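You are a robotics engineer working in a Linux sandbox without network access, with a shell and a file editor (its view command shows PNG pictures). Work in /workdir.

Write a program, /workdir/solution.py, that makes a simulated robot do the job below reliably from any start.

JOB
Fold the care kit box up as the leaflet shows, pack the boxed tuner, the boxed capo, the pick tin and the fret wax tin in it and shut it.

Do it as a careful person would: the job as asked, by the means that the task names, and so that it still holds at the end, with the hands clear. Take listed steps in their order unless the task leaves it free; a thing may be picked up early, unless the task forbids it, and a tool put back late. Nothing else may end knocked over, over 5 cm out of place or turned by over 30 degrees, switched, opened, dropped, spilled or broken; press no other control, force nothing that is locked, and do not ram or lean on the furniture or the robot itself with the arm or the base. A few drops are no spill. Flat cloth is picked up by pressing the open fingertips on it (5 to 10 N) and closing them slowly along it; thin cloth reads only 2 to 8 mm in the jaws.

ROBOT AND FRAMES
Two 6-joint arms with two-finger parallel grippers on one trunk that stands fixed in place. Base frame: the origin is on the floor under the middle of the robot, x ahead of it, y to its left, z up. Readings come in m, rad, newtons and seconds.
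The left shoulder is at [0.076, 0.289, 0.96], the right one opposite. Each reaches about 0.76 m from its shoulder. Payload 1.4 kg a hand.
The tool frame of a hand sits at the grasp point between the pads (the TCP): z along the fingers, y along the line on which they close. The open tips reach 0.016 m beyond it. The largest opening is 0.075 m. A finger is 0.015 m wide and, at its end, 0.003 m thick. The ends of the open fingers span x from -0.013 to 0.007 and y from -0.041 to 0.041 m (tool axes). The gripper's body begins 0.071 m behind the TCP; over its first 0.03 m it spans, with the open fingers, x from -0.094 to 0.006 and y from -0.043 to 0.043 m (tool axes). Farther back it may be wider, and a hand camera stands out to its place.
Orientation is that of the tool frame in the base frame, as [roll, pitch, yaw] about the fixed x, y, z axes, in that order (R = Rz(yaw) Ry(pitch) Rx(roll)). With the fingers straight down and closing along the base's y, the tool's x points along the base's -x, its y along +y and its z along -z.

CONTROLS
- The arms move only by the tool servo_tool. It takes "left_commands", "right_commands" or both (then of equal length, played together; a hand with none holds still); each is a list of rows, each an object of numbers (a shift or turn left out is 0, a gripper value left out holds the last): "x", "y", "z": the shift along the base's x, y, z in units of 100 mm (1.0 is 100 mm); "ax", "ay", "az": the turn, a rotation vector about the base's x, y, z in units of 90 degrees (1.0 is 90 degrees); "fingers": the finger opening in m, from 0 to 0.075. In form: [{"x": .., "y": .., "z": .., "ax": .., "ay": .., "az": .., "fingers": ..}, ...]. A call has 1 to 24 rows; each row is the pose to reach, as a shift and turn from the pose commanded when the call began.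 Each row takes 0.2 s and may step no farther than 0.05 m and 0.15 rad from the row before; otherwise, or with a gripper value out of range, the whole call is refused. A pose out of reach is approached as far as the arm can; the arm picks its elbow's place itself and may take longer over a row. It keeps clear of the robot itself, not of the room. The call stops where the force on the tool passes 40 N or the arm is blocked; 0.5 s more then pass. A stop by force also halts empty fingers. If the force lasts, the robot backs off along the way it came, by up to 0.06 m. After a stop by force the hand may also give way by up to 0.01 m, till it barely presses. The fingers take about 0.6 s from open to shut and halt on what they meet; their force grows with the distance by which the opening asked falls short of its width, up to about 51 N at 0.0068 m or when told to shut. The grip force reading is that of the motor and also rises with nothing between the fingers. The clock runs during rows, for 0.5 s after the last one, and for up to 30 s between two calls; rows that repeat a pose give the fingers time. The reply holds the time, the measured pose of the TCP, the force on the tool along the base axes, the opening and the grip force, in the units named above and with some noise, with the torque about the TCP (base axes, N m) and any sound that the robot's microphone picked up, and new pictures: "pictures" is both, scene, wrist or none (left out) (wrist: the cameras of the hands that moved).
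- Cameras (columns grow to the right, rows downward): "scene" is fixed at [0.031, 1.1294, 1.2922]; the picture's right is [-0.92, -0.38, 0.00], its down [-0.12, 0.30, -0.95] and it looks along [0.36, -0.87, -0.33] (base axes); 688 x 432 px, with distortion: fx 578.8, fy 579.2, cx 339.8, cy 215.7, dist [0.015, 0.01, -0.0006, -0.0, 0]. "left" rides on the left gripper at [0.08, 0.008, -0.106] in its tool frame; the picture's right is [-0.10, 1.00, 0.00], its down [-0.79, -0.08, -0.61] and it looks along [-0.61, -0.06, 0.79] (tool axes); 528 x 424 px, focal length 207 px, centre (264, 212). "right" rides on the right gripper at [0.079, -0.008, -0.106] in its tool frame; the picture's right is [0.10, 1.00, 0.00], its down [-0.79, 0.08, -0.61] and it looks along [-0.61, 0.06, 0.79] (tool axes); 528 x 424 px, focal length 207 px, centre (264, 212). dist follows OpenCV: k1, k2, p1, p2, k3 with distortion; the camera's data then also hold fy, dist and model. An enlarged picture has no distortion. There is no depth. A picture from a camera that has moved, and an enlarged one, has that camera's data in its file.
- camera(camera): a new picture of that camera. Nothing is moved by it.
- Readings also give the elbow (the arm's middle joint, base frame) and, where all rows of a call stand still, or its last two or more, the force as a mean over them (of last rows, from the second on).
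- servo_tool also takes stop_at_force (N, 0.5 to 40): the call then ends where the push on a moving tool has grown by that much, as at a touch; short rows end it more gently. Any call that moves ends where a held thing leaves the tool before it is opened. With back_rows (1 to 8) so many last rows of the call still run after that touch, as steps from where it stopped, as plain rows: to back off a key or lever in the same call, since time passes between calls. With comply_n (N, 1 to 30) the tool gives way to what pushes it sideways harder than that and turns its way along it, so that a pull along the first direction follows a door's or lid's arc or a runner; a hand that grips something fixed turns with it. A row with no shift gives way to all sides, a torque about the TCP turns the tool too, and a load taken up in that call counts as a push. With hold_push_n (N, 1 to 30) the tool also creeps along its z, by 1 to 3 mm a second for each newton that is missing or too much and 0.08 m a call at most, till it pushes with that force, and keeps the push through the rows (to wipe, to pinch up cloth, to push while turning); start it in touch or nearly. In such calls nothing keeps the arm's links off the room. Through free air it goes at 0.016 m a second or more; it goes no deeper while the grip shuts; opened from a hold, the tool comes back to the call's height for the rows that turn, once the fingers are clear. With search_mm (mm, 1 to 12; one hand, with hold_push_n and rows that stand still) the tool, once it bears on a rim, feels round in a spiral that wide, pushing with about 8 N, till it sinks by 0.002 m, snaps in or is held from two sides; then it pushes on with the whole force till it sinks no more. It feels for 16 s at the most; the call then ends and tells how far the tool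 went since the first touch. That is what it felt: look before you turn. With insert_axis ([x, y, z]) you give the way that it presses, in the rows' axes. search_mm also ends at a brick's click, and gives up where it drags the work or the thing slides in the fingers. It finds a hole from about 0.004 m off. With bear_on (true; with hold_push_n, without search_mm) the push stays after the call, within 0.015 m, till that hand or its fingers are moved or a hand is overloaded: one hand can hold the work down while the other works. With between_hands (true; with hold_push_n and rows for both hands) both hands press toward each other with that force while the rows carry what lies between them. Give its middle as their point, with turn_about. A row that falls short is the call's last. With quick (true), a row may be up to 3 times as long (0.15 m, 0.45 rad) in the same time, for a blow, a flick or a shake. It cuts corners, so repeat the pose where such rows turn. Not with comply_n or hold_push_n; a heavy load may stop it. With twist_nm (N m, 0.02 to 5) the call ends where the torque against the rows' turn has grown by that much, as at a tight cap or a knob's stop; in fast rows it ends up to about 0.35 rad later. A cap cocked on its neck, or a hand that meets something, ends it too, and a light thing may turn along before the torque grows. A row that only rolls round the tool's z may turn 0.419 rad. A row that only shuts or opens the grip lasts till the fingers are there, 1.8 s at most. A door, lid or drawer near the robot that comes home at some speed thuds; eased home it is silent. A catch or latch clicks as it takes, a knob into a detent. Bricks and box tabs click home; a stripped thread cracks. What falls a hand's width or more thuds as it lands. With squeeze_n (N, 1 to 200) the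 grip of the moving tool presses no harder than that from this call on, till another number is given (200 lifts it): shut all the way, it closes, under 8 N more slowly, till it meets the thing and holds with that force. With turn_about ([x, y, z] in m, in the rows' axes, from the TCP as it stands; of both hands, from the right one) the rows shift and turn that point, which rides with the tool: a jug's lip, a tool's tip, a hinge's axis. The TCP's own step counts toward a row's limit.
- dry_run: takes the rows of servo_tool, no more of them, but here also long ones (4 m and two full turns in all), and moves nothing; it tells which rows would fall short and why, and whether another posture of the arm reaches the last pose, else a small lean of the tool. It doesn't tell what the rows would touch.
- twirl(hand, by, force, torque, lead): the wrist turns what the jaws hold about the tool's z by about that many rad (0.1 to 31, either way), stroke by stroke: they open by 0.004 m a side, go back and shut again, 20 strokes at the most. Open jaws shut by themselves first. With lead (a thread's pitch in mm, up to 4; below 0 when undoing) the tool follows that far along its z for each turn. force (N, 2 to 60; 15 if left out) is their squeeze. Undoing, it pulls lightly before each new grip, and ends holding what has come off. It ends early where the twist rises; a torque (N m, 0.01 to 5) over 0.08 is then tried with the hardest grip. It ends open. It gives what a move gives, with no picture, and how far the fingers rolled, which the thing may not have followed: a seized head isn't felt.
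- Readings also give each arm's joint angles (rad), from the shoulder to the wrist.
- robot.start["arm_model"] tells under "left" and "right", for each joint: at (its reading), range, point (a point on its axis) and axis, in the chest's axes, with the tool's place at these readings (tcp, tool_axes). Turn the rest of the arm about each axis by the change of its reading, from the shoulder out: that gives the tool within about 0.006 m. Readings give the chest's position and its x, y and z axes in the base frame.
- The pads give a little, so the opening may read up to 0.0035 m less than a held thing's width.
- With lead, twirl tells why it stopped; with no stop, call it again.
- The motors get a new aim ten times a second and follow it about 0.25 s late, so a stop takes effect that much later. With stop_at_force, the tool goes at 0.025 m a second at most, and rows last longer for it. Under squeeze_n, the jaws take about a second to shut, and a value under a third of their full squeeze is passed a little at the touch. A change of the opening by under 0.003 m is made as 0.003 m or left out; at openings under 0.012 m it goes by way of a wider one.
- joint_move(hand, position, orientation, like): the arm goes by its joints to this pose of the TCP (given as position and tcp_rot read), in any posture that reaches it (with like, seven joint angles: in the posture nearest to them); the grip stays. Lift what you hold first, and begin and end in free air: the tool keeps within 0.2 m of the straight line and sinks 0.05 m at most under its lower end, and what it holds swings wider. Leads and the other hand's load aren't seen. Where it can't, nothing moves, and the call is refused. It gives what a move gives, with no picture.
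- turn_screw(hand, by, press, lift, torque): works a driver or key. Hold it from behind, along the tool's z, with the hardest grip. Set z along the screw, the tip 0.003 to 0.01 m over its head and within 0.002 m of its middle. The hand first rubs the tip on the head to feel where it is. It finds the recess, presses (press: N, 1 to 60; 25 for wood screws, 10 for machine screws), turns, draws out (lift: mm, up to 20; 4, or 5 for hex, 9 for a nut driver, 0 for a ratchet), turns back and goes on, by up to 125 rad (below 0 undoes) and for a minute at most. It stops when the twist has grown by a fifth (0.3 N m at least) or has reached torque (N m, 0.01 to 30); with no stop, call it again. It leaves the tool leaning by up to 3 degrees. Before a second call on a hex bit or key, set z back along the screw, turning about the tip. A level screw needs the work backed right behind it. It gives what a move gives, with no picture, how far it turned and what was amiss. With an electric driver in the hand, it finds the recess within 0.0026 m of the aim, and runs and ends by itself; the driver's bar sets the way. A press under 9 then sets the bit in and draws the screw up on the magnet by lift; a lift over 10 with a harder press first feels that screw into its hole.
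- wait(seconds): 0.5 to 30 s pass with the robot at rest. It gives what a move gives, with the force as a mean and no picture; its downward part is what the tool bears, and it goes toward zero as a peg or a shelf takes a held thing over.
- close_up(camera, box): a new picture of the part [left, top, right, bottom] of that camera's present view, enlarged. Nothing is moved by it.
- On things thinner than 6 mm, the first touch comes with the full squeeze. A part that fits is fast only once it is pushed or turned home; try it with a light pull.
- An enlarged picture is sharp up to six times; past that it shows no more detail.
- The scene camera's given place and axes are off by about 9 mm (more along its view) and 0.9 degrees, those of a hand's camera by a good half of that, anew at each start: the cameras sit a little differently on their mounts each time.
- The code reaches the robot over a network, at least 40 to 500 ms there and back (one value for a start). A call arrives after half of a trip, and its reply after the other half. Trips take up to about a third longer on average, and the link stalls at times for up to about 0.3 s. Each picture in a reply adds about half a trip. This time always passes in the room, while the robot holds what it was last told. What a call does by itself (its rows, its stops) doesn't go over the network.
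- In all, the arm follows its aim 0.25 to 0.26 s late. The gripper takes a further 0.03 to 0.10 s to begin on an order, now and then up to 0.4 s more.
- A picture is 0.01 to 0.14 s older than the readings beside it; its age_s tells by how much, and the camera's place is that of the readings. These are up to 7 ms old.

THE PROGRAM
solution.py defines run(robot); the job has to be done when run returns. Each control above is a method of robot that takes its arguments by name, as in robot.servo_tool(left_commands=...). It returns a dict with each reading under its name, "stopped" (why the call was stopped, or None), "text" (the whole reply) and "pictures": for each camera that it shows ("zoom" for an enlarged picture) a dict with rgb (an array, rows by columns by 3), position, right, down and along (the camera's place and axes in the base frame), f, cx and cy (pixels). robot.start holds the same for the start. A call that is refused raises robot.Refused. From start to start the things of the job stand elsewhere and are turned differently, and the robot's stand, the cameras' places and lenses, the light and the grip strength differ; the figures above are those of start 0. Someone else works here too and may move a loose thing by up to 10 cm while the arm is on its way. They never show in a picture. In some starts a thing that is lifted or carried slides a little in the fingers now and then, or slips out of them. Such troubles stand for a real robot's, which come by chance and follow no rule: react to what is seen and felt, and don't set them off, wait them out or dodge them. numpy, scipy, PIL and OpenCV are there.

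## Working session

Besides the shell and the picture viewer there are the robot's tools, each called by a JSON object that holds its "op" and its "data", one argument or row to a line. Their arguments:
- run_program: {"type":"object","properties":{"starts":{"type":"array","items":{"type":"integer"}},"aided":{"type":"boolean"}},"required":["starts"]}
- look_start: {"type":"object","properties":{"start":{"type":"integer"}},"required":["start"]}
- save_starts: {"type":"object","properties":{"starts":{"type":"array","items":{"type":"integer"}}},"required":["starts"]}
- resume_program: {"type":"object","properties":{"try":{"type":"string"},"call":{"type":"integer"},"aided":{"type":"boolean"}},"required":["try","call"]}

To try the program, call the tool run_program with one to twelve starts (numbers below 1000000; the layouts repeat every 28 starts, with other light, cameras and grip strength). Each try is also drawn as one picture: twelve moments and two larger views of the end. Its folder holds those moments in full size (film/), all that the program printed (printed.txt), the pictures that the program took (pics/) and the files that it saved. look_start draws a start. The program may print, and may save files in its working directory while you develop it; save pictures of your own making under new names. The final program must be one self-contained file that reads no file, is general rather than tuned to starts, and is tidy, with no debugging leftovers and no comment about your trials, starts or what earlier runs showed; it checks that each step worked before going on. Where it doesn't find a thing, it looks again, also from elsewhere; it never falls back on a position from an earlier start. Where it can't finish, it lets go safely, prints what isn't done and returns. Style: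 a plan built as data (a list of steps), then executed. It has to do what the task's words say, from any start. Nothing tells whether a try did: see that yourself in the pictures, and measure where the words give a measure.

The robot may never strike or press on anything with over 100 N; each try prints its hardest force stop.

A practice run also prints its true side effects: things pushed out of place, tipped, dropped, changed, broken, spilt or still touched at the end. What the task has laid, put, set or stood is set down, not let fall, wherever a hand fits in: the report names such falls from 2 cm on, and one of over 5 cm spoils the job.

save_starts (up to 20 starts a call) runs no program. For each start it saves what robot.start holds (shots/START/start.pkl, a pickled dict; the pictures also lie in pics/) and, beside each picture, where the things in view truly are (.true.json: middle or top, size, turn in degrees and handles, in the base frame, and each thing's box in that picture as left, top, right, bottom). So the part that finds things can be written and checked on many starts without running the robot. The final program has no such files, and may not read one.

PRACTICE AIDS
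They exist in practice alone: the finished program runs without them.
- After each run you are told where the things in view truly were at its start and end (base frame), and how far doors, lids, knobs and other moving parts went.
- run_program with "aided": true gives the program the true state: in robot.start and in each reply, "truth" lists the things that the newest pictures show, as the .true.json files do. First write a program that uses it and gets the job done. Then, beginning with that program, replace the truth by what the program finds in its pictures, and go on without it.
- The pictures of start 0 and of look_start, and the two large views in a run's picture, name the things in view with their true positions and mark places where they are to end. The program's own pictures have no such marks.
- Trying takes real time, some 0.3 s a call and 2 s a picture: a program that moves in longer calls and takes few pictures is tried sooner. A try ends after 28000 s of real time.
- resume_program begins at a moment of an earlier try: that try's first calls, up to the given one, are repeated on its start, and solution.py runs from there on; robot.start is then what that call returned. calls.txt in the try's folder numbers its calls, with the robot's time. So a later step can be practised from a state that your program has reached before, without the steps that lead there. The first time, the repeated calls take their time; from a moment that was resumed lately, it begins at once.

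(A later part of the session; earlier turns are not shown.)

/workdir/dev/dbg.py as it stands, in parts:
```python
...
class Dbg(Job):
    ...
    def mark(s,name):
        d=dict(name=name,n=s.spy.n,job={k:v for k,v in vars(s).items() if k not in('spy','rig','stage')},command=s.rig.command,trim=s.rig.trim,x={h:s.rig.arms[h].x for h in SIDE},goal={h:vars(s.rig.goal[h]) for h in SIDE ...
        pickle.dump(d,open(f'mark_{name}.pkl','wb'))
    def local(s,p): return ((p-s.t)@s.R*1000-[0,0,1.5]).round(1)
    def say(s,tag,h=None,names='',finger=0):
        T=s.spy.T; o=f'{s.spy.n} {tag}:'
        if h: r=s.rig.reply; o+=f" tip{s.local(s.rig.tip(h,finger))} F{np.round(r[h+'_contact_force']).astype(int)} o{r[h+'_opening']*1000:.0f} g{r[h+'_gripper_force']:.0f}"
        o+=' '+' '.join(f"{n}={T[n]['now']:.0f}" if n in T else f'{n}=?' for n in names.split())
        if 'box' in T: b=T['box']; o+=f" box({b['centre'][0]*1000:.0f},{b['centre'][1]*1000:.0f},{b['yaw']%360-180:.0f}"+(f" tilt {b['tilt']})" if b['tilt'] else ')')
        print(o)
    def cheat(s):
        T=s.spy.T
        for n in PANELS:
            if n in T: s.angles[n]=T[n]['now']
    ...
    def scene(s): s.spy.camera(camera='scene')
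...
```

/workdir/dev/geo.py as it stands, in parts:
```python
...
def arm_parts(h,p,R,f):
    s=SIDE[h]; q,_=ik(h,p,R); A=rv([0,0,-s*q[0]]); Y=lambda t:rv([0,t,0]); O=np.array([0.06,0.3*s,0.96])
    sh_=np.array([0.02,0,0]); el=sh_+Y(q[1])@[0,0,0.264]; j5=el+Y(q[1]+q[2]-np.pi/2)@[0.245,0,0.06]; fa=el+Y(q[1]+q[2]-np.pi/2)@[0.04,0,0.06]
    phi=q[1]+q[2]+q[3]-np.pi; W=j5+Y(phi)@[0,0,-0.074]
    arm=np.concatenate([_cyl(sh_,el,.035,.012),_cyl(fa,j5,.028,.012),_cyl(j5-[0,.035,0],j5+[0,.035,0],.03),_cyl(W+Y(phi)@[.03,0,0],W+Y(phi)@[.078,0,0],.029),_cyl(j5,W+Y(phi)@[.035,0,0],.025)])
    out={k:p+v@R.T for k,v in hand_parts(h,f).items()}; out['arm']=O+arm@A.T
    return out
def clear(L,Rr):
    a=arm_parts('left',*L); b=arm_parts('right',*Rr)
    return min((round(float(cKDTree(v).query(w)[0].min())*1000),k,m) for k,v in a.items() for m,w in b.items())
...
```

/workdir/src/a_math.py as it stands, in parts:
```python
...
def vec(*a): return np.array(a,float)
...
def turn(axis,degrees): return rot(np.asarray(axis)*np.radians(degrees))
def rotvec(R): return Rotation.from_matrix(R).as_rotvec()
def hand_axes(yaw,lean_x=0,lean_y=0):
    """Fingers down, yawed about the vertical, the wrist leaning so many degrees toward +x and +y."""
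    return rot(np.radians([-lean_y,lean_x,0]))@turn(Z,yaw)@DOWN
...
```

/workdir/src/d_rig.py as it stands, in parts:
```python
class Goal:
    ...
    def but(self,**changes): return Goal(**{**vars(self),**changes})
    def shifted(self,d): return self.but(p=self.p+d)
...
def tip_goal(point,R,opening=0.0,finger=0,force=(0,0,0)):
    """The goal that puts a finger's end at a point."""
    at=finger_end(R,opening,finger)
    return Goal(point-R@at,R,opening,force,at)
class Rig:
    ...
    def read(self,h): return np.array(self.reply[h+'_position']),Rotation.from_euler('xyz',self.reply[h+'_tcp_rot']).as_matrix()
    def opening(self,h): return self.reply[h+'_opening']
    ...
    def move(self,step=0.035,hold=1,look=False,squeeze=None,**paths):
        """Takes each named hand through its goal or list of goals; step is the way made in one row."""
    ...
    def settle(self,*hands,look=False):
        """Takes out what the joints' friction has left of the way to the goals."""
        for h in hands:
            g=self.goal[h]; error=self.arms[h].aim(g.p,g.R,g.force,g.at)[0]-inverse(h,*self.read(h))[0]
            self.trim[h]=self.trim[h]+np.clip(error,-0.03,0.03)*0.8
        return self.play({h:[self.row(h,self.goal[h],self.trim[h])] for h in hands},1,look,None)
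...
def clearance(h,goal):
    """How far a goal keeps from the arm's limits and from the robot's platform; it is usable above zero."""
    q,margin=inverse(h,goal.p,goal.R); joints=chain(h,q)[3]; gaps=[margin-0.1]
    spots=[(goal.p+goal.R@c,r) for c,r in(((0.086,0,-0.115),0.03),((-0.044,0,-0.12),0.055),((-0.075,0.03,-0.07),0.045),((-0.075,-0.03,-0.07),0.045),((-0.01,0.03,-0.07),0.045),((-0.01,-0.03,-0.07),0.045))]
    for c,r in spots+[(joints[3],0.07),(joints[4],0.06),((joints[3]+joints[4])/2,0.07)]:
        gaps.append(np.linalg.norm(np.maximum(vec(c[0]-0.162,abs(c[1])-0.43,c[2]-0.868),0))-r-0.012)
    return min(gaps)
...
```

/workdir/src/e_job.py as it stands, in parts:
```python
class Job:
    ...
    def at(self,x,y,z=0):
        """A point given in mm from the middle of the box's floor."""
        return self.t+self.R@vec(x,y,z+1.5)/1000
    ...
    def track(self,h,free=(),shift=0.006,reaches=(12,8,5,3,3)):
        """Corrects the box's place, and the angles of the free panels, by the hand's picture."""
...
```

{"op": "resume_program", "data": {
  "try": "024_start10",
  "call": 15
}}

```text
start 10: the program ran to its end; ended at 77 s after 30 calls; force stops 0; side effects: care box is still touched; picture: runs/029_start10/film.png
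truly, at the start (base frame, m): care kit box middle [0.423, 0.015, 0.754], turned -178.0 degrees; boxed tuner middle [0.451, 0.339, 0.764], turned 111.0 degrees; care kit box inside top [0.423, 0.014, 0.756], turned -178.0 degrees; boxed capo middle [0.307, 0.292, 0.762], turned -53.0 degrees; pick tin middle [0.38, -0.401, 0.761], turned 11.0 degrees; fret wax tin middle [0.298, -0.387, 0.762], turned -26.0 degrees; care kit box right front ear middle [0.309, 0.114, 0.754], turned to -0.0 degrees (shut 90.0, open 0.0); care kit box right lid wing middle [0.329, -0.187, 0.754], turned to 0.0 degrees (shut 90.0, open 0.0); care kit box lid middle [0.429, -0.181, 0.754], turned to 0.0 degrees (shut 90.0, open 0.0); care kit box right back ear middle [0.316, -0.088, 0.754], turned to 0.0 degrees (shut 90.0, open 0.0); care kit box wall top middle [0.419, 0.143, 0.754], turned to -0.0 degrees (shut 90.0, open 0.0); care kit box inner wall middle [0.418, 0.17, 0.754], turned to 0.0 degrees (shut 90.0, open 0.0); care kit box front wall middle [0.42, 0.116, 0.754], turned to -0.0 degrees (shut 90.0, open 0.0); care kit box back wall middle [0.426, -0.085, 0.754], turned to -0.0 degrees (shut 90.0, open 0.0); care kit box lid flap middle [0.432, -0.272, 0.754], turned to 0.0 degrees (shut 90.0, open 0.0); care kit box right side middle [0.313, 0.012, 0.754], turned to 0.0 degrees (shut 90.0, open 0.0)
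truly, at the end (base frame, m): care kit box middle [0.429, 0.015, 0.754], turned -179.0 degrees; boxed tuner middle [0.451, 0.339, 0.764], turned 111.0 degrees; care kit box inside top [0.429, 0.014, 0.756], turned -179.0 degrees; boxed capo middle [0.307, 0.292, 0.762], turned -53.0 degrees; pick tin middle [0.38, -0.401, 0.761], turned 11.0 degrees; fret wax tin middle [0.298, -0.387, 0.762], turned -26.0 degrees; care kit box left side middle [0.54, 0.018, 0.755], turned to 0.2 degrees (shut 90.0, open 0.0); care kit box left front ear middle [0.537, 0.121, 0.755], turned to 0.0 degrees (shut 90.0, open 0.0); care kit box front wall middle [0.427, 0.116, 0.754], turned to 0.0 degrees (shut 90.0, open 0.0); care kit box wall top middle [0.426, 0.144, 0.755], turned to -0.0 degrees (shut 90.0, open 0.0); packing board middle [0.425, -0.031, 0.746], turned -88.0 degrees; care kit box inner wall middle [0.425, 0.17, 0.755], turned to -0.0 degrees (shut 90.0, open 0.0); care kit box left back ear middle [0.542, -0.082, 0.755], turned to 0.0 degrees (shut 90.0, open 0.0); care kit box back wall middle [0.432, -0.085, 0.755], turned to 0.1 degrees (shut 90.0, open 0.0); care kit box right side middle [0.318, 0.013, 0.754], turned to -0.0 degrees (shut 90.0, open 0.0); care kit box right front ear middle [0.316, 0.115, 0.754], turned to 0.0 degrees (shut 90.0, open 0.0)
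truly, parts that move: care kit box right front ear turns from 90 (shut) to 0 (open) degrees: -0 at the start, -0 to -0 on the way, 0 at the end; care kit box right lid wing turns from 90 (shut) to 0 (open) degrees: 0 at the start, 0 to 0 on the way, 0 at the end; care kit box lid turns from 90 (shut) to 0 (open) degrees: 0 at the start, 0 to 0 on the way, 0 at the end; care kit box right back ear turns from 90 (shut) to 0 (open) degrees: 0 at the start, 0 to 0.1 on the way, 0.1 at the end; care kit box wall top turns from 90 (shut) to 0 (open) degrees: -0 at the start, -0 to -0 on the way, -0 at the end; care kit box inner wall turns from 90 (shut) to 0 (open) degrees: 0 at the start, 0 to 0 on the way, -0 at the end; care kit box front wall turns from 90 (shut) to 0 (open) degrees: -0 at the start, -0 to -0 on the way, 0 at the end; care kit box back wall turns from 90 (shut) to 0 (open) degrees: -0 at the start, -0 to 0.1 on the way, 0.1 at the end
0.8878504672897196 [0.4182 0.02   0.7545] [0.     0.     2.6283]
press 48.2:74.9/0.0 [65.6 43.  -2. ] [140.5  43.   -5.1] [-0.  0. 24.]
grip 49.4:68.6/4.7 [65.4 42.5 -1.7] [133.9  42.5  -4.5] [ 1.  0. 23.]
    50.5:68.6/4.9 51.5:68.6/5.1 52.6:68.6/4.8 53.6:68.6/5.6 54.7:68.6/5.4 55.7:68.6/5.0
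t4 56.5:68.6/3.4 [64.1 40.8 -2.2] [132.6  40.5   1. ] [ 0.  2. 24.]
    57.5:68.6/3.9 58.6:68.6/4.0 59.7:68.6/3.7 60.7:68.6/3.4 61.8:68.6/3.9
t10 64.4:38.1/0.0 [66.6 42.2 -1.6] [104.4  42.4   2.7] [-6.  1. 28.]
    65.5:22.7/1.3 66.5:8.4/2.5 67.6:1.4/5.2 68.6:1.4/4.8 69.7:1.4/4.9
t16 70.4:1.0/1.6 [72.1 44.4 -2.2] [73.1 44.4 -2. ] [-6.  1. 25.]
    71.5:1.0/1.7 72.5:1.0/1.9 73.6:0.7/1.8 74.7:0.7/1.6 75.7:0.7/2.2
45 end: tip[73.1 44.5 -1.8] F[-6  0 25] o1 g1 F=?
```

```bash
cd /workdir; cat > dev/e23.py <<'P'
def run(robot):
    j=Dbg(robot); rig=j.rig; h='left'; y=40; ly=22; L=48; C=86.5
    def G(t,g,x,z=0,F=0): return tip_goal(j.at(x,y,z),j.R@turn(Y,-t)@hand_axes(-90,0,ly),g,-1,(0,0,-F))
    def gap(x,t,a): return ((C-x)*np.cos(np.radians(t))+L*np.cos(np.radians(a-t)))/1000
    def flap(x,t,up):
        return t+np.degrees(np.arcsin(np.clip((up+(C-x)*np.sin(np.radians(t)))/L,-1,1)))
    rest=0
    for stage,top in enumerate((18,30,30,30)):
        x=66
        rig.move(left=[G(0,.075,x,30),G(-2.5,.075,x,12)],look=True); j.cheat(); print(j.track(h),j.t,np.degrees(rotvec(j.R)))
        rig.move(left=G(-2.5,.075,x,6)); rig.settle(h)
        rig.move(left=G(-2.5,.075,x,0,20),step=0.006,hold=0)
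        up=L*np.sin(np.radians(rest+2))+0.5
        g=gap(x,-2,rest)
        rig.move(left=G(-2.5,g,x,0,20).but(opening=0),squeeze=11,hold=3); j.say('grip',h,'F',-1)
        x=C+L*np.cos(np.radians(rest))-rig.opening(h)*1000
        path=[]
        for t in np.linspace(2,top,8):
            a=flap(x,t,up); g=gap(x,t,a); path.append(G(t,g,x,0,20).but(opening=0))
        rig.move(left=path,hold=0,look=True); j.say(f't{t} a{a:.0f} g{g*1000:.0f} x{x:.0f}',h,'F',-1)
        rig.move(left=G(t,0.075,x-3,2),hold=2,look=True); j.say('open',h,'F',-1)
        j.mark(f's{stage}')
        rest=j.spy.T['F']['now']
    j.scene()
P
./mk e23 024 cal
```

```text
resume 024_start10 call 15
```

{"op": "resume_program", "data": {
  "try": "024_start10",
  "call": 15,
  "aided": true
}}

```text
start 10: the program ran to its end; ended at 84 s after 29 calls; force stops 0; side effects: none; picture: runs/030_start10/film.png
truly, at the start (base frame, m): care kit box middle [0.423, 0.015, 0.754], turned -178.0 degrees; boxed tuner middle [0.451, 0.339, 0.764], turned 111.0 degrees; care kit box inside top [0.423, 0.014, 0.756], turned -178.0 degrees; boxed capo middle [0.307, 0.292, 0.762], turned -53.0 degrees; pick tin middle [0.38, -0.401, 0.761], turned 11.0 degrees; fret wax tin middle [0.298, -0.387, 0.762], turned -26.0 degrees; care kit box right front ear middle [0.309, 0.114, 0.754], turned to -0.0 degrees (shut 90.0, open 0.0); care kit box right lid wing middle [0.329, -0.187, 0.754], turned to 0.0 degrees (shut 90.0, open 0.0); care kit box lid middle [0.429, -0.181, 0.754], turned to 0.0 degrees (shut 90.0, open 0.0); care kit box right back ear middle [0.316, -0.088, 0.754], turned to 0.0 degrees (shut 90.0, open 0.0); care kit box wall top middle [0.419, 0.143,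 0.754], turned to -0.0 degrees (shut 90.0, open 0.0); care kit box inner wall middle [0.418, 0.17, 0.754], turned to 0.0 degrees (shut 90.0, open 0.0); care kit box front wall middle [0.42, 0.116, 0.754], turned to -0.0 degrees (shut 90.0, open 0.0); care kit box back wall middle [0.426, -0.085, 0.754], turned to -0.0 degrees (shut 90.0, open 0.0); care kit box lid flap middle [0.432, -0.272, 0.754], turned to 0.0 degrees (shut 90.0, open 0.0); care kit box right side middle [0.313, 0.012, 0.754], turned to 0.0 degrees (shut 90.0, open 0.0)
truly, at the end (base frame, m): care kit box middle [0.415, 0.012, 0.754], turned -176.0 degrees; boxed tuner middle [0.451, 0.339, 0.764], turned 111.0 degrees; care kit box inside top [0.416, 0.011, 0.756], turned -176.0 degrees; boxed capo middle [0.307, 0.292, 0.762], turned -53.0 degrees; pick tin middle [0.38, -0.401, 0.761], turned 11.0 degrees; fret wax tin middle [0.298, -0.387, 0.762], turned -26.0 degrees; care kit box left side middle [0.521, 0.019, 0.769], turned to 36.6 degrees (shut 90.0, open 0.0); care kit box left front ear middle [0.515, 0.121, 0.769], turned to 0.0 degrees (shut 90.0, open 0.0); care kit box front wall middle [0.409, 0.113, 0.755], turned to 0.1 degrees (shut 90.0, open 0.0); care kit box wall top middle [0.407, 0.14, 0.755], turned to -0.0 degrees (shut 90.0, open 0.0); packing board middle [0.425, -0.031, 0.746], turned -88.0 degrees; care kit box left back ear middle [0.527, -0.081, 0.769], turned to 0.0 degrees (shut 90.0, open 0.0); care kit box inner wall middle [0.406, 0.167, 0.755], turned to -0.0 degrees (shut 90.0, open 0.0); care kit box back wall middle [0.422, -0.088, 0.754], turned to -0.0 degrees (shut 90.0, open 0.0); care kit box right side middle [0.305, 0.006, 0.755], turned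 to 0.0 degrees (shut 90.0, open 0.0); care kit box right front ear middle [0.299, 0.108, 0.755], turned to 0.0 degrees (shut 90.0, open 0.0)
truly, parts that move: care kit box right front ear turns from 90 (shut) to 0 (open) degrees: -0 at the start, -0 to -0 on the way, 0 at the end; care kit box right lid wing turns from 90 (shut) to 0 (open) degrees: 0 at the start, 0 to 0 on the way, 0 at the end; care kit box lid turns from 90 (shut) to 0 (open) degrees: 0 at the start, 0 to 0 on the way, 0 at the end; care kit box right back ear turns from 90 (shut) to 0 (open) degrees: 0 at the start, 0 to 0.1 on the way, 0.1 at the end; care kit box wall top turns from 90 (shut) to 0 (open) degrees: -0 at the start, -0 to -0 on the way, -0 at the end; care kit box inner wall turns from 90 (shut) to 0 (open) degrees: 0 at the start, 0 to 0 on the way, -0 at the end; care kit box front wall turns from 90 (shut) to 0 (open) degrees: -0 at the start, -0 to 0.1 on the way, 0.1 at the end; care kit box back wall turns from 90 (shut) to 0 (open) degrees: -0 at the start, -0 to 0.1 on the way, -0 at the end
0.8899082568807339 [0.4174 0.0204 0.7545] [0.    0.    2.565]
20 grip: tip[65.7 44.3 -2.1] F[-3  1 23] o71 g7 F=0 box(424,15,2)
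21 t18.0 a29 g69 x64: tip[66.1 42.1 -0.9] F[-4  3 26] o52 g0 F=4 box(426,16,2)
22 open: tip[64.5 41.6  0.2] F[-1  1  0] o75 g0 F=4 box(426,16,2)
0.8727272727272727 [0.4197 0.0209 0.7545] [0.    0.    2.398]
27 grip: tip[64.8 44.5 -2.2] F[ 2  0 23] o71 g10 F=4 box(427,16,1)
28 t30.0 a51 g65 x63: tip[68.2 39.3  0.1] F[-3  2 23] o60 g5 F=48 box(427,16,1)
29 open: tip[63.6 41.   0.9] F[ 3 -1 -1] o75 g0 F=19 box(423,15,2)
0.9207920792079208 [0.4183 0.0206 0.7545] [0.     0.     2.9772]
34 grip: tip[67.3 42.6 -1.4] F[ 1 -1 24] o66 g12 F=19 box(424,15,2)
35 t30.0 a65 g57 x66: tip[72.5 37.6  0.5] F[-4  2 22] o50 g4 F=62 box(423,15,2)
36 open: tip[66.3 42.8  1. ] F[ 0  0 -2] o74 g0 F=29 box(418,13,3)
0.8888888888888888 [0.4128 0.0195 0.7545] [0.     0.     4.0622]
41 grip: tip[66.5 42.3 -1. ] F[ 2  2 22] o60 g10 F=30 box(418,14,3)
42 t30.0 a77 g49 x68: tip[69.7 38.6 -0.2] F[-5  3 24] o44 g5 F=78 box(418,14,3)
43 open: tip[65.1 40.3  1. ] F[ 1 -1 -1] o75 g0 F=37 box(415,12,4)
```

```bash
cd /workdir; cat > dev/e25.py <<'P'
def run(robot):
    j=Dbg(robot); rig=j.rig; h='left'; y=35; ly=22; L=48; C=86.5
    def G(x,z,g=0.06): return tip_goal(j.at(x,y,z),j.R@hand_axes(-90,0,ly),g,1)
    def H(z,F=0): return tip_goal(j.at(-40,-45,z),j.R@hand_axes(90,0,-28),0,0,(0,0,-F))
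    def P(a,up=12):
        s,c=np.sin(np.radians(a)),np.cos(np.radians(a))
        r=L-up
        return G(C+L*c+1.5*s,L*s-up) if a<=90 else G(C+r*c+1.5*s,r*s-1.5*c-1.5)
    rig.move(left=[rig.goal[h].shifted(Z*0.06),G(135,60)],right=H(70),look=True); j.cheat(); print(j.track(h),j.t,np.degrees(rotvec(j.R)))
    rig.move(right=H(6)); rig.move(right=H(0,20),step=0.006); j.say('hold','right','F',0)
    rest=37
    for top in (90,110,130,150,165,176):
        start=C+L*np.cos(np.radians(rest))+8
        rig.move(left=[G(start,60),G(start,L*np.sin(np.radians(rest))-18)])
        rig.move(left=[P(a) for a in np.linspace(rest+3,top,10)],look=True); j.say(f'to{top}',h,'F FF',1)
        rig.move(left=[P(a) for a in np.linspace(top,max(rest,top*0.5),5)]+[G(start+5,40)],look=True); j.say('back',h,'F FF',1)
        rest=j.spy.T['F']['now']; j.mark(f'a{top}')
    j.scene()
P
./mk e25 030 s3
```

```text
resume 030_start10 call 43
```

{"op": "resume_program", "data": {
  "try": "030_start10",
  "call": 43,
  "aided": true
}}

```text
start 10: the program crashed; ended at 95 s after 5 calls; force stops 0; side effects: care box is still touched; care box left side is still touched; picture: runs/031_start10/film.png
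truly, at the start (base frame, m): care kit box middle [0.423, 0.015, 0.754], turned -178.0 degrees; boxed tuner middle [0.451, 0.339, 0.764], turned 111.0 degrees; care kit box inside top [0.423, 0.014, 0.756], turned -178.0 degrees; boxed capo middle [0.307, 0.292, 0.762], turned -53.0 degrees; pick tin middle [0.38, -0.401, 0.761], turned 11.0 degrees; fret wax tin middle [0.298, -0.387, 0.762], turned -26.0 degrees; care kit box right front ear middle [0.309, 0.114, 0.754], turned to -0.0 degrees (shut 90.0, open 0.0); care kit box right lid wing middle [0.329, -0.187, 0.754], turned to 0.0 degrees (shut 90.0, open 0.0); care kit box lid middle [0.429, -0.181, 0.754], turned to 0.0 degrees (shut 90.0, open 0.0); care kit box right back ear middle [0.316, -0.088, 0.754], turned to 0.0 degrees (shut 90.0, open 0.0); care kit box wall top middle [0.419, 0.143, 0.754], turned to -0.0 degrees (shut 90.0, open 0.0); care kit box inner wall middle [0.418, 0.17, 0.754], turned to 0.0 degrees (shut 90.0, open 0.0); care kit box front wall middle [0.42, 0.116, 0.754], turned to -0.0 degrees (shut 90.0, open 0.0); care kit box back wall middle [0.426, -0.085, 0.754], turned to -0.0 degrees (shut 90.0, open 0.0); care kit box lid flap middle [0.432, -0.272, 0.754], turned to 0.0 degrees (shut 90.0, open 0.0); care kit box right side middle [0.313, 0.012, 0.754], turned to 0.0 degrees (shut 90.0, open 0.0)
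truly, at the end (base frame, m): care kit box middle [0.416, 0.013, 0.754], turned -176.0 degrees; boxed tuner middle [0.451, 0.339, 0.764], turned 111.0 degrees; care kit box inside top [0.416, 0.011, 0.756], turned -176.0 degrees; boxed capo middle [0.307, 0.292, 0.762], turned -53.0 degrees; care kit box left side middle [0.515, 0.019, 0.774], turned to 55.6 degrees (shut 90.0, open 0.0); packing board middle [0.425, -0.031, 0.746], turned -88.0 degrees; care kit box back wall middle [0.422, -0.088, 0.754], turned to 0.2 degrees (shut 90.0, open 0.0); care kit box left front ear middle [0.509, 0.121, 0.774], turned to 0.0 degrees (shut 90.0, open 0.0); care kit box right back ear middle [0.312, -0.094, 0.754], turned to 0.1 degrees (shut 90.0, open 0.0); care kit box right side middle [0.305, 0.006, 0.754], turned to 0.1 degrees (shut 90.0, open 0.0); care kit box front wall middle [0.409, 0.113, 0.755], turned to 0.1 degrees (shut 90.0, open 0.0); care kit box wall top middle [0.407, 0.141, 0.755], turned to -0.0 degrees (shut 90.0, open 0.0); care kit box left back ear middle [0.522, -0.081, 0.774], turned to 0.0 degrees (shut 90.0, open 0.0); care kit box inner wall middle [0.406, 0.167, 0.755], turned to -0.0 degrees (shut 90.0, open 0.0); care kit box lid middle [0.428, -0.183, 0.755], turned to -0.1 degrees (shut 90.0, open 0.0); care kit box right lid wing middle [0.328, -0.193, 0.755], turned to -0.0 degrees (shut 90.0, open 0.0)
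truly, parts that move: care kit box right front ear turns from 90 (shut) to 0 (open) degrees: -0 at the start, -0 to -0 on the way, 0 at the end; care kit box right lid wing turns from 90 (shut) to 0 (open) degrees: 0 at the start, 0 to 0 on the way, -0 at the end; care kit box lid turns from 90 (shut) to 0 (open) degrees: 0 at the start, -0.1 to 0 on the way, -0.1 at the end; care kit box right back ear turns from 90 (shut) to 0 (open) degrees: 0 at the start, 0 to 0.1 on the way, 0.1 at the end; care kit box wall top turns from 90 (shut) to 0 (open) degrees: -0 at the start, -0 to -0 on the way, -0 at the end; care kit box inner wall turns from 90 (shut) to 0 (open) degrees: 0 at the start, 0 to 0 on the way, -0 at the end; care kit box front wall turns from 90 (shut) to 0 (open) degrees: -0 at the start, -0 to 0.1 on the way, 0.1 at the end; care kit box back wall turns from 90 (shut) to 0 (open) degrees: -0 at the start, -0 to 0.2 on the way, 0.2 at the end
0.9577464788732394 [0.41   0.0179 0.7545] [0.     0.     4.2118]
46 hold: tip[-45.  -49.4  -1.1] F[-2 -3 28] o0 g42 F=37 box(415,12,4)
Traceback (most recent call last):
  File "solution.py", line 462, in run
    rig.move(left=[P(a) for a in np.linspace(rest+3,top,10)],look=True); j.say(f'to{top}',h,'F FF',1)
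    ~~~~~~~~^^^^^^^^^^^^^^^^^^^^^^^^^^^^^^^^^^^^^^^^^^^^^^^^^^^^^^^^^^^
  File "solution.py", line 324, in move
    return self.play(rows,hold,look,squeeze)
           ~~~~~~~~~^^^^^^^^^^^^^^^^^^^^^^^^
  File "solution.py", line 351, in play
    raise Trouble(self.reply['stopped'] or 'an arm fell short of its path')
<run_path>.Trouble: an arm fell short of its path
```

```bash
cd /workdir; tail -1 runs/031*/log.jsonl | cut -c1-1500; tail -4 runs/031*/calls.txt | cut -c1-400; ls runs/031*/film runs/031*/pics
```

```text
{"n": 48, "stopped": null, "clock": 95.0, "left_position": [0.4967, 0.0463, 0.8123], "left_tcp_rot": [3.04, 0.457, 1.567], "left_contact_force": [8.7, -1.1, -2.1], "left_torque": [-0.03, 0.02, -0.01], "left_opening": 0.0602, "left_gripper_force": 0.1, "left_joint angles": [0.483, 0.831, 0.0, 1.335, 0.66, 1.22, -1.012], "left_elbow": [0.2501, 0.2, 1.1378], "left hand out of reach, approached as far as the arm can": "row 6 (row 6: the arm would meet the other arm; short by 0.004 m and 0.0 rad)", "right_position": [0.375, -0.036, 0.7699], "right_tcp_rot": [-3.106, 0.475, -1.442], "right_contact_force": [-1.1, -1.9, 27.9], "right_torque": [-0.09, 0.09, -0.01], "right_opening": 0.0, "right_gripper_force": 43.1, "right_joint angles": [0.627, 0.63, 0.0, 1.887, 0.351, 1.176, -1.012], "right_elbow": [0.202, -0.197, 1.1729], "left joints allow a turn about the tool's z of": [1.047, 0.0], "chest position": [-0.0003, -0.0, 0.96], "chest axes": [[1.0, 0.0, 0.0003], [0.0, 1.0, 0.0], [-0.0003, 0.0, 1.0]]}
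45 90.1 s servo_tool
46 91.9 s servo_tool
47 93.2 s servo_tool
48 95.0 s servo_tool
runs/031_start10/film:
00_36s.png
01_44s.png
02_52s.png
03_58s.png
04_65s.png
05_70s.png
06_70s.png
07_76s.png
08_83s.png
09_89s.png
10_95s.png
11_95s.png

runs/031_start10/pics:
058_left.json
058_left.png
059_left.json
059_left.png
059_right.json
059_right.png
064_left.json
064_left.png
```

View /workdir/runs/031_start10/film.png

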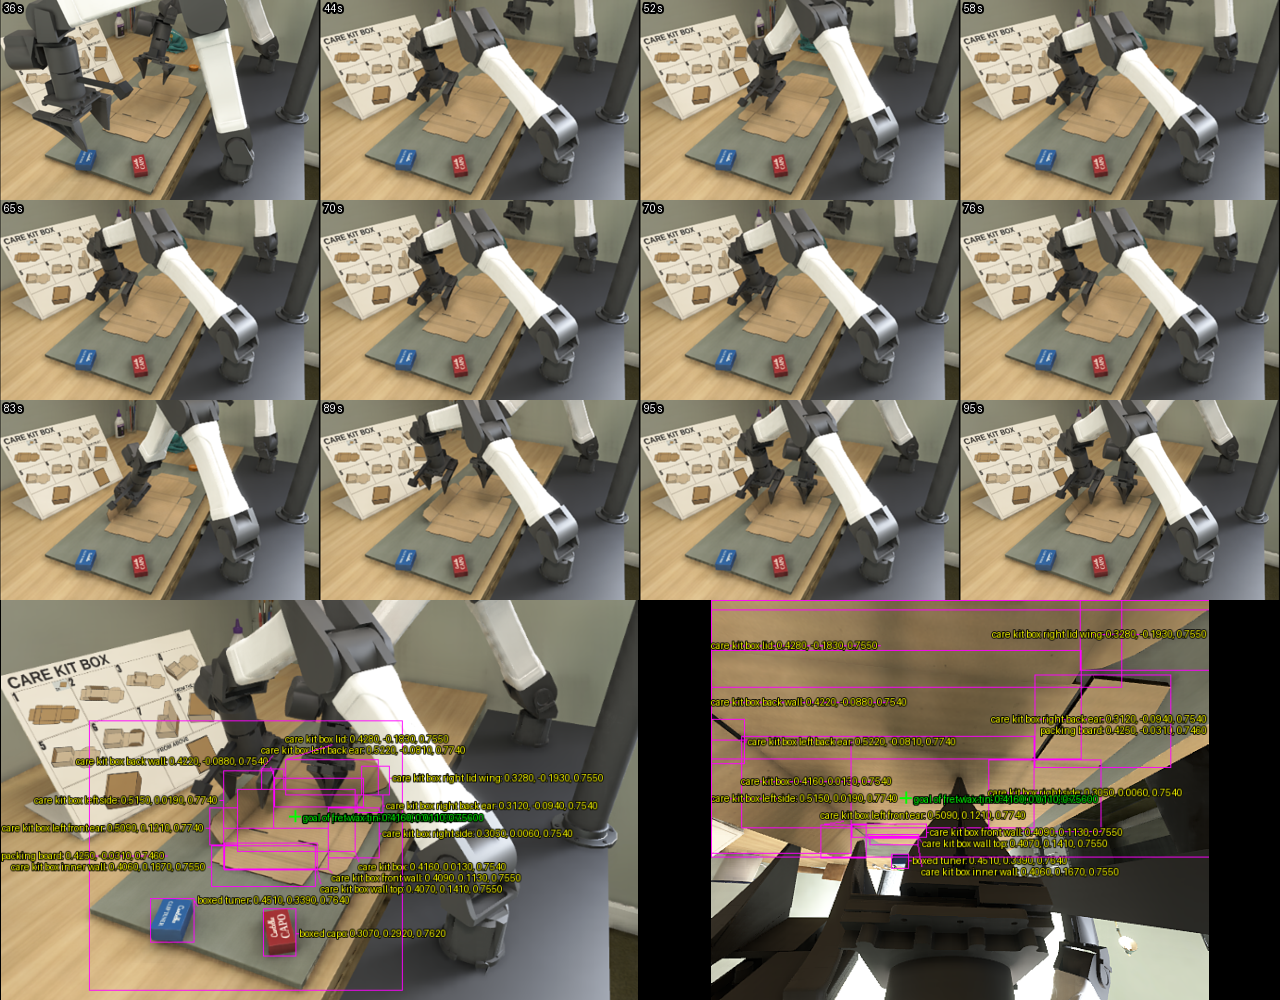

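```bash
cd /workdir; cat dev/geo.py; grep -h "would meet" runs/*/log.jsonl | python3 -c "
import sys,json
for l in sys.stdin:
    d=json.loads(l); print({k:v for k,v in d.items() if 'reach' in k or k.endswith('position') and 'chest' not in k or 'tcp_rot' in k or 'opening' in k})
"
```

```text
from scipy.spatial import cKDTree
def _box(x,y,z,d=0.005):
    g=np.stack(np.meshgrid(*[np.linspace(a,b,max(2,int((b-a)/d)+1)) for a,b in(x,y,z)],indexing='ij'),-1)
    m=np.ones(g.shape[:3],bool); m[1:-1,1:-1,1:-1]=False
    return g[m]
def _cyl(a,b,r,d=0.008):
    a,b=np.array(a,float),np.array(b,float); u=(b-a)/np.linalg.norm(b-a)
    e=np.cross(u,[0.3,0.5,0.81]); e/=np.linalg.norm(e); f=np.cross(u,e)
    t=np.linspace(0,2*np.pi,int(2*np.pi*r/d)+3); ring=np.outer(np.cos(t),e)+np.outer(np.sin(t),f)
    return np.concatenate([(np.linspace(a,b,int(np.linalg.norm(b-a)/d)+2)[:,None]+r*ring).reshape(-1,3),a+ring*r/2,b+ring*r/2])
def finger_pts(f,s):
    P=[]
    for h in np.arange(0,0.0751,0.0025):
        x0=np.interp(h,[0,.01,.02,.04,.055,.065,.07,.075],[-.011,-.019,-.027,-.045,-.06,-.085,-.093,-.093])
        t=np.interp(h,[0,.028,.065,.075],[.0025,.007,.02,.02]); g=np.interp(h,[0,.015,.075],[0,0,.004])
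        for x in np.linspace(x0,0.005,int((0.005-x0)/0.003)+2):
            P+=[[x,s*(f/2+g),0.016-h],[x,s*(f/2+t),0.016-h]]
        for y in np.linspace(g,t,4): P+=[[x0,s*(f/2+y),0.016-h],[0.005,s*(f/2+y),0.016-h]]
    return np.array(P)
_BODY=np.concatenate([_box((-.092,.004),(-.042,.042),(-.086,-.06)),_cyl([-.044,0,-.086],[-.044,0,-.19],.027),_box((-.09,-.07),(-.012,.012),(-.1,-.086))])
def hand_parts(h,f):
    s=SIDE[h]
    return {'f+':finger_pts(f,1),'f-':finger_pts(f,-1),'body':_BODY,'cam':np.concatenate([_box((.072,.1),(s*.008-.011,s*.008+.011),(-.128,-.1)),_cyl([-.02,0,-.115],[.08,s*.008,-.115],.006)])}
def arm_parts(h,p,R,f):
    s=SIDE[h]; q,_=ik(h,p,R); A=rv([0,0,-s*q[0]]); Y=lambda t:rv([0,t,0]); O=np.array([0.06,0.3*s,0.96])
    sh_=np.array([0.02,0,0]); el=sh_+Y(q[1])@[0,0,0.264]; j5=el+Y(q[1]+q[2]-np.pi/2)@[0.245,0,0.06]; fa=el+Y(q[1]+q[2]-np.pi/2)@[0.04,0,0.06]
    phi=q[1]+q[2]+q[3]-np.pi; W=j5+Y(phi)@[0,0,-0.074]
    arm=np.concatenate([_cyl(sh_,el,.035,.012),_cyl(fa,j5,.028,.012),_cyl(j5-[0,.035,0],j5+[0,.035,0],.03),_cyl(W+Y(phi)@[.03,0,0],W+Y(phi)@[.078,0,0],.029),_cyl(j5,W+Y(phi)@[.035,0,0],.025)])
    out={k:p+v@R.T for k,v in hand_parts(h,f).items()}; out['arm']=O+arm@A.T
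    return out
def clear(L,Rr):
    a=arm_parts('left',*L); b=arm_parts('right',*Rr)
    return min((round(float(cKDTree(v).query(w)[0].min())*1000),k,m) for k,v in a.items() for m,w in b.items())
def plat(h,p,R,f):
    a=arm_parts(h,p,R,f)
    return min((round(1000*np.linalg.norm(np.maximum(np.maximum(v-[0.162,0.43,0.868],np.array([-0.2,-0.43,0.81])-v),0),axis=1).min())+(15 if n=='cam' else 0),'plat',h,n) for n,v in a.items() if n in('body','cam','arm'))
{'left_position': [0.2744, 0.1037, 0.7631], 'left_tcp_rot': [2.444, 0.234, 1.499], 'left_opening': 0.0, 'left hand out of reach, approached as far as the arm can': "row 1 (row 1: the arm would meet the robot's body; short by 0.007 m and 0.017 rad)", 'right_position': [0.4342, -0.0048, 0.7784], 'right_tcp_rot': [2.864, 0.437, -2.171], 'right_opening': 0.0}
{'left_position': [0.4967, 0.0463, 0.8123], 'left_tcp_rot': [3.04, 0.457, 1.567], 'left_opening': 0.0602, 'left hand out of reach, approached as far as the arm can': 'row 6 (row 6: the arm would meet the other arm; short by 0.004 m and 0.0 rad)', 'right_position': [0.375, -0.036, 0.7699], 'right_tcp_rot': [-3.106, 0.475, -1.442], 'right_opening': 0.0}
```

```bash
cd /workdir; sed -e 's/ik(h,p,R)/inverse(h,p,R)/; s/rv(/rot(/g; s/Y=lambda t:/Y_=lambda t:/; s/Y(q/Y_(q/g; s/Y(phi/Y_(phi/g' dev/geo.py > dev/geo2.py
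cat > /tmp/t.py <<'P'
import glob
for f in sorted(glob.glob('src/*.py'))+['dev/geo2.py']: exec(open(f).read())
E=lambda r:Rotation.from_euler('xyz',r).as_matrix()
L=(vec(0.4967, 0.0463, 0.8123),E([3.04, 0.457, 1.567]),0.06); Rr=(vec(0.375, -0.036, 0.7699),E([-3.106, 0.475, -1.442]),0)
a=arm_parts('left',*L); b=arm_parts('right',*Rr)
print(sorted((round(float(cKDTree(v).query(w)[0].min())*1000),k,m) for k,v in a.items() for m,w in b.items())[:6])
P
python3 /tmp/t.py; grep -l "other arm" runs/*/printed.txt runs/*/log.jsonl; grep -h "other arm" runs/*/printed.txt | cut -c1-300 | head
```

```text
[(21, 'body', 'arm'), (31, 'f-', 'arm'), (32, 'f-', 'body'), (40, 'body', 'body'), (57, 'f-', 'f-'), (66, 'body', 'f-')]
runs/009_start8/printed.txt
runs/031_start10/log.jsonl
SHORT left hand out of reach, approached as far as the arm can row 7 (row 7: the arm would meet the other arm; short by 0.02 m and 0.105 rad)
```

```bash
cd /workdir; cat > /tmp/t.py <<'P'
import glob
for f in sorted(glob.glob('src/*.py'))+['dev/geo2.py']: exec(open(f).read())
t=vec(0.41,0.018,0.756); R=turn(Z,4)
at=lambda x,y,z:t+R@vec(x,y,z)/1000
for g in (0.06,0.03):
  W=tip_goal(at(50,35,5),R@hand_axes(-90,0,22),g,1)
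  for yaw in (0,45,90,-45,-90):
    for lx,ly in ((0,-30),(-20,-25),(-20,-10),(-25,-40)):
        H=tip_goal(at(-65,-50,0),R@hand_axes(yaw,lx,ly),0,0)
        print(g,yaw,lx,ly,round(clearance('right',H),3),clear((W.p,W.R,g),(H.p,H.R,0)))
P
python3 /tmp/t.py
```

```text
0.06 0 0 -30 0.061 (30, 'f-', 'body')
0.06 0 -20 -25 0.028 (20, 'f-', 'body')
0.06 0 -20 -10 0.025 (1, 'f-', 'body')
0.06 0 -25 -40 0.024 (47, 'f-', 'body')
0.06 45 0 -30 0.095 (0, 'f-', 'body')
0.06 45 -20 -25 0.058 (1, 'f-', 'f-')
0.06 45 -20 -10 0.053 (1, 'body', 'body')
0.06 45 -25 -40 0.058 (25, 'f-', 'f+')
0.06 90 0 -30 0.098 (1, 'body', 'body')
0.06 90 -20 -25 0.064 (25, 'f-', 'body')
0.06 90 -20 -10 0.066 (23, 'f-', 'body')
0.06 90 -25 -40 0.034 (41, 'f-', 'body')
0.06 -45 0 -30 0.084 (36, 'f-', 'body')
0.06 -45 -20 -25 0.035 (48, 'f-', 'body')
0.06 -45 -20 -10 0.041 (33, 'f-', 'body')
0.06 -45 -25 -40 0.026 (69, 'f-', 'body')
0.06 -90 0 -30 -0.038 (43, 'body', 'cam')
0.06 -90 -20 -25 -0.164 (55, 'f-', 'body')
0.06 -90 -20 -10 -0.223 (37, 'f-', 'body')
0.06 -90 -25 -40 -0.179 (77, 'f-', 'body')
0.03 0 0 -30 0.061 (30, 'f-', 'body')
0.03 0 -20 -25 0.028 (23, 'f-', 'body')
0.03 0 -20 -10 0.025 (2, 'body', 'body')
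0.03 0 -25 -40 0.024 (53, 'f-', 'body')
0.03 45 0 -30 0.095 (1, 'f-', 'body')
0.03 45 -20 -25 0.058 (13, 'body', 'f-')
0.03 45 -20 -10 0.053 (1, 'body', 'body')
0.03 45 -25 -40 0.058 (41, 'body', 'f-')
0.03 90 0 -30 0.098 (16, 'body', 'body')
0.03 90 -20 -25 0.064 (49, 'body', 'body')
0.03 90 -20 -10 0.066 (47, 'body', 'body')
0.03 90 -25 -40 0.034 (63, 'body', 'body')
0.03 -45 0 -30 0.084 (53, 'body', 'body')
0.03 -45 -20 -25 0.035 (68, 'body', 'body')
0.03 -45 -20 -10 0.041 (52, 'body', 'body')
0.03 -45 -25 -40 0.026 (88, 'body', 'body')
0.03 -90 0 -30 -0.038 (57, 'body', 'cam')
0.03 -90 -20 -25 -0.164 (71, 'body', 'body')
0.03 -90 -20 -10 -0.223 (58, 'body', 'body')
0.03 -90 -25 -40 -0.179 (93, 'body', 'body')
```

```bash
cd /workdir; sed -i 's/j.at(-40,-45,z),j.R@hand_axes(90,0,-28)/j.at(-65,-50,z),j.R@hand_axes(-45,-10,-32)/; s/def G(x,z,g=0.06)/def G(x,z,g=0.04)/' dev/e25.py; ./mk e25 030 s3
```

```text
resume 030_start10 call 43
```

{"op": "resume_program", "data": {
  "try": "030_start10",
  "call": 43,
  "aided": true
}}

```text
start 10: the program ran to its end; ended at 130 s after 22 calls; force stops 0; side effects: care box is still touched; picture: runs/032_start10/film.png
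truly, at the start (base frame, m): care kit box middle [0.423, 0.015, 0.754], turned -178.0 degrees; boxed tuner middle [0.451, 0.339, 0.764], turned 111.0 degrees; care kit box inside top [0.423, 0.014, 0.756], turned -178.0 degrees; boxed capo middle [0.307, 0.292, 0.762], turned -53.0 degrees; pick tin middle [0.38, -0.401, 0.761], turned 11.0 degrees; fret wax tin middle [0.298, -0.387, 0.762], turned -26.0 degrees; care kit box right front ear middle [0.309, 0.114, 0.754], turned to -0.0 degrees (shut 90.0, open 0.0); care kit box right lid wing middle [0.329, -0.187, 0.754], turned to 0.0 degrees (shut 90.0, open 0.0); care kit box lid middle [0.429, -0.181, 0.754], turned to 0.0 degrees (shut 90.0, open 0.0); care kit box right back ear middle [0.316, -0.088, 0.754], turned to 0.0 degrees (shut 90.0, open 0.0); care kit box wall top middle [0.419, 0.143, 0.754], turned to -0.0 degrees (shut 90.0, open 0.0); care kit box inner wall middle [0.418, 0.17, 0.754], turned to 0.0 degrees (shut 90.0, open 0.0); care kit box front wall middle [0.42, 0.116, 0.754], turned to -0.0 degrees (shut 90.0, open 0.0); care kit box back wall middle [0.426, -0.085, 0.754], turned to -0.0 degrees (shut 90.0, open 0.0); care kit box lid flap middle [0.432, -0.272, 0.754], turned to 0.0 degrees (shut 90.0, open 0.0); care kit box right side middle [0.313, 0.012, 0.754], turned to 0.0 degrees (shut 90.0, open 0.0)
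truly, at the end (base frame, m): care kit box middle [0.413, 0.018, 0.754], turned -174.0 degrees; boxed tuner middle [0.451, 0.339, 0.764], turned 111.0 degrees; care kit box inside top [0.413, 0.016, 0.756], turned -174.0 degrees; boxed capo middle [0.307, 0.292, 0.762], turned -53.0 degrees; fret wax tin middle [0.298, -0.387, 0.762], turned -26.0 degrees; care kit box left side middle [0.513, 0.028, 0.775], turned to 56.0 degrees (shut 90.0, open 0.0); care kit box right back ear middle [0.313, -0.093, 0.755], turned to 0.4 degrees (shut 90.0, open 0.0); care kit box right side middle [0.303, 0.007, 0.755], turned to 0.3 degrees (shut 90.0, open 0.0); packing board middle [0.425, -0.031, 0.746], turned -88.0 degrees; care kit box left front ear middle [0.502, 0.13, 0.775], turned to 0.0 degrees (shut 90.0, open 0.0); care kit box back wall middle [0.423, -0.082, 0.755], turned to 0.3 degrees (shut 90.0, open 0.0); care kit box left back ear middle [0.522, -0.072, 0.774], turned to 0.0 degrees (shut 90.0, open 0.0); care kit box right lid wing middle [0.333, -0.19, 0.755], turned to 0.0 degrees (shut 90.0, open 0.0); care kit box front wall middle [0.403, 0.118, 0.755], turned to 0.0 degrees (shut 90.0, open 0.0); care kit box lid middle [0.433, -0.177, 0.755], turned to -0.3 degrees (shut 90.0, open 0.0); care kit box right front ear middle [0.293, 0.109, 0.755], turned to 0.0 degrees (shut 90.0, open 0.0)
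truly, parts that move: care kit box right front ear turns from 90 (shut) to 0 (open) degrees: -0 at the start, -0 to -0 on the way, 0 at the end; care kit box right lid wing turns from 90 (shut) to 0 (open) degrees: 0 at the start, 0 to 0 on the way, 0 at the end; care kit box lid turns from 90 (shut) to 0 (open) degrees: 0 at the start, -0.3 to 0 on the way, -0.3 at the end; care kit box right back ear turns from 90 (shut) to 0 (open) degrees: 0 at the start, 0 to 0.4 on the way, 0.4 at the end; care kit box wall top turns from 90 (shut) to 0 (open) degrees: -0 at the start, -0 to -0 on the way, -0 at the end; care kit box inner wall turns from 90 (shut) to 0 (open) degrees: 0 at the start, 0 to 0 on the way, -0 at the end; care kit box front wall turns from 90 (shut) to 0 (open) degrees: -0 at the start, -0 to 0.1 on the way, 0 at the end; care kit box back wall turns from 90 (shut) to 0 (open) degrees: -0 at the start, -0 to 0.3 on the way, 0.3 at the end
0.965034965034965 [0.4121 0.0174 0.7545] [0.     0.     4.1222]
46 hold: tip[-68.1 -49.7   0. ] F[-2 -6 26] o0 g42 F=37 box(416,13,4)
48 to90: tip[99.1 36.1 35.7] F[ 9 -2 -2] o39 g1 F=72 FF=0 box(416,13,4)
49 back: tip[140.5  35.   42. ] F[-8  3  1] o39 g0 F=37 FF=0 box(416,13,4)
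51 to110: tip[93.7 35.8 35.3] F[7 1 0] o39 g2 F=79 FF=0 box(416,14,4)
52 back: tip[139.4  34.5  42.1] F[-8  3  1] o39 g0 F=41 FF=0 box(416,14,4)
54 to130: tip[81.5 35.1 30. ] F[8 0 0] o39 g2 F=94 FF=0 box(416,14,4)
55 back: tip[135.   34.6  43.1] F[-8  3  0] o39 g0 F=47 FF=0 box(416,14,4)
57 to150: tip[79.4 31.3 23.2] F[8 0 2] o40 g2 F=99 FF=0 box(416,15,4)
58 back: tip[134.   34.8  42.4] F[-7  2  0] o39 g0 F=52 FF=0 box(415,15,4)
60 to165: tip[78.9 31.1 17.5] F[6 1 3] o40 g2 F=100 FF=0 box(415,16,4)
61 back: tip[129.1  35.4  41.5] F[-8  3  0] o39 g0 F=55 FF=0 box(414,16,5)
63 to176: tip[79.1 30.4 12.7] F[3 2 5] o40 g2 F=99 FF=0 box(414,17,5)
64 back: tip[128.6  36.   40.3] F[-8  3  1] o39 g0 F=56 FF=0 box(413,18,6)
```

```bash
cd /workdir; cat > dev/e25.py <<'P'
def run(robot):
    j=Dbg(robot); rig=j.rig; h='left'; y=35; ly=22; L=48; C=86.5
    def G(x,z,g=0.04,F=(0,0,0)): return tip_goal(j.at(x,y,z),j.R@hand_axes(-90,0,ly),g,1,F)
    def H(z,F=0): return tip_goal(j.at(-65,-50,z),j.R@hand_axes(-45,-10,-32),0,0,(0,0,-F))
    def P(a,up=10):
        s,c=np.sin(np.radians(a)),np.cos(np.radians(a))
        r=L-up; F=j.R@vec(-s,0,c)*(0.005*min(a-rest,a*0.5)/0.04+1)
        return G(C+L*c+1.5*s,L*s-up,F=F) if a<=90 else G(C+r*c+1.5*s,r*s-1.5*c-1.5,F=F)
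    rig.move(left=[rig.goal[h].shifted(Z*0.06),G(135,60)],right=H(70),look=True); j.cheat(); print(j.track(h),j.t,np.degrees(rotvec(j.R)))
    rig.move(right=H(6)); rig.move(right=H(0,25),step=0.006); j.say('hold','right','F',0)
    rest=37
    for top,T in ((90,0),(90,10),(90,30),(120,0),(140,0),(160,0),(175,0),(175,10)):
        start=C+L*np.cos(np.radians(rest))+8
        rig.move(left=[G(start,60),G(start,L*np.sin(np.radians(rest))-18)])
        rig.move(left=[P(a) for a in np.linspace(rest+3,top,10)],look=True); j.say(f'to{top} {j.local(rig.goal[h].p+rig.goal[h].R@rig.goal[h].at)}',h,'F FF',1)
        if T: j.spy.wait(seconds=T)
        rig.move(left=[P(a) for a in np.linspace(top,max(rest,top*0.5),5)]+[G(start+5,40)],look=True); j.say(f'back {T}',h,'F FF',1)
        rest=j.spy.T['F']['now']; j.mark(f'a{top}')
    j.scene()
P
./mk e25 030 s3
```

```text
resume 030_start10 call 43
```

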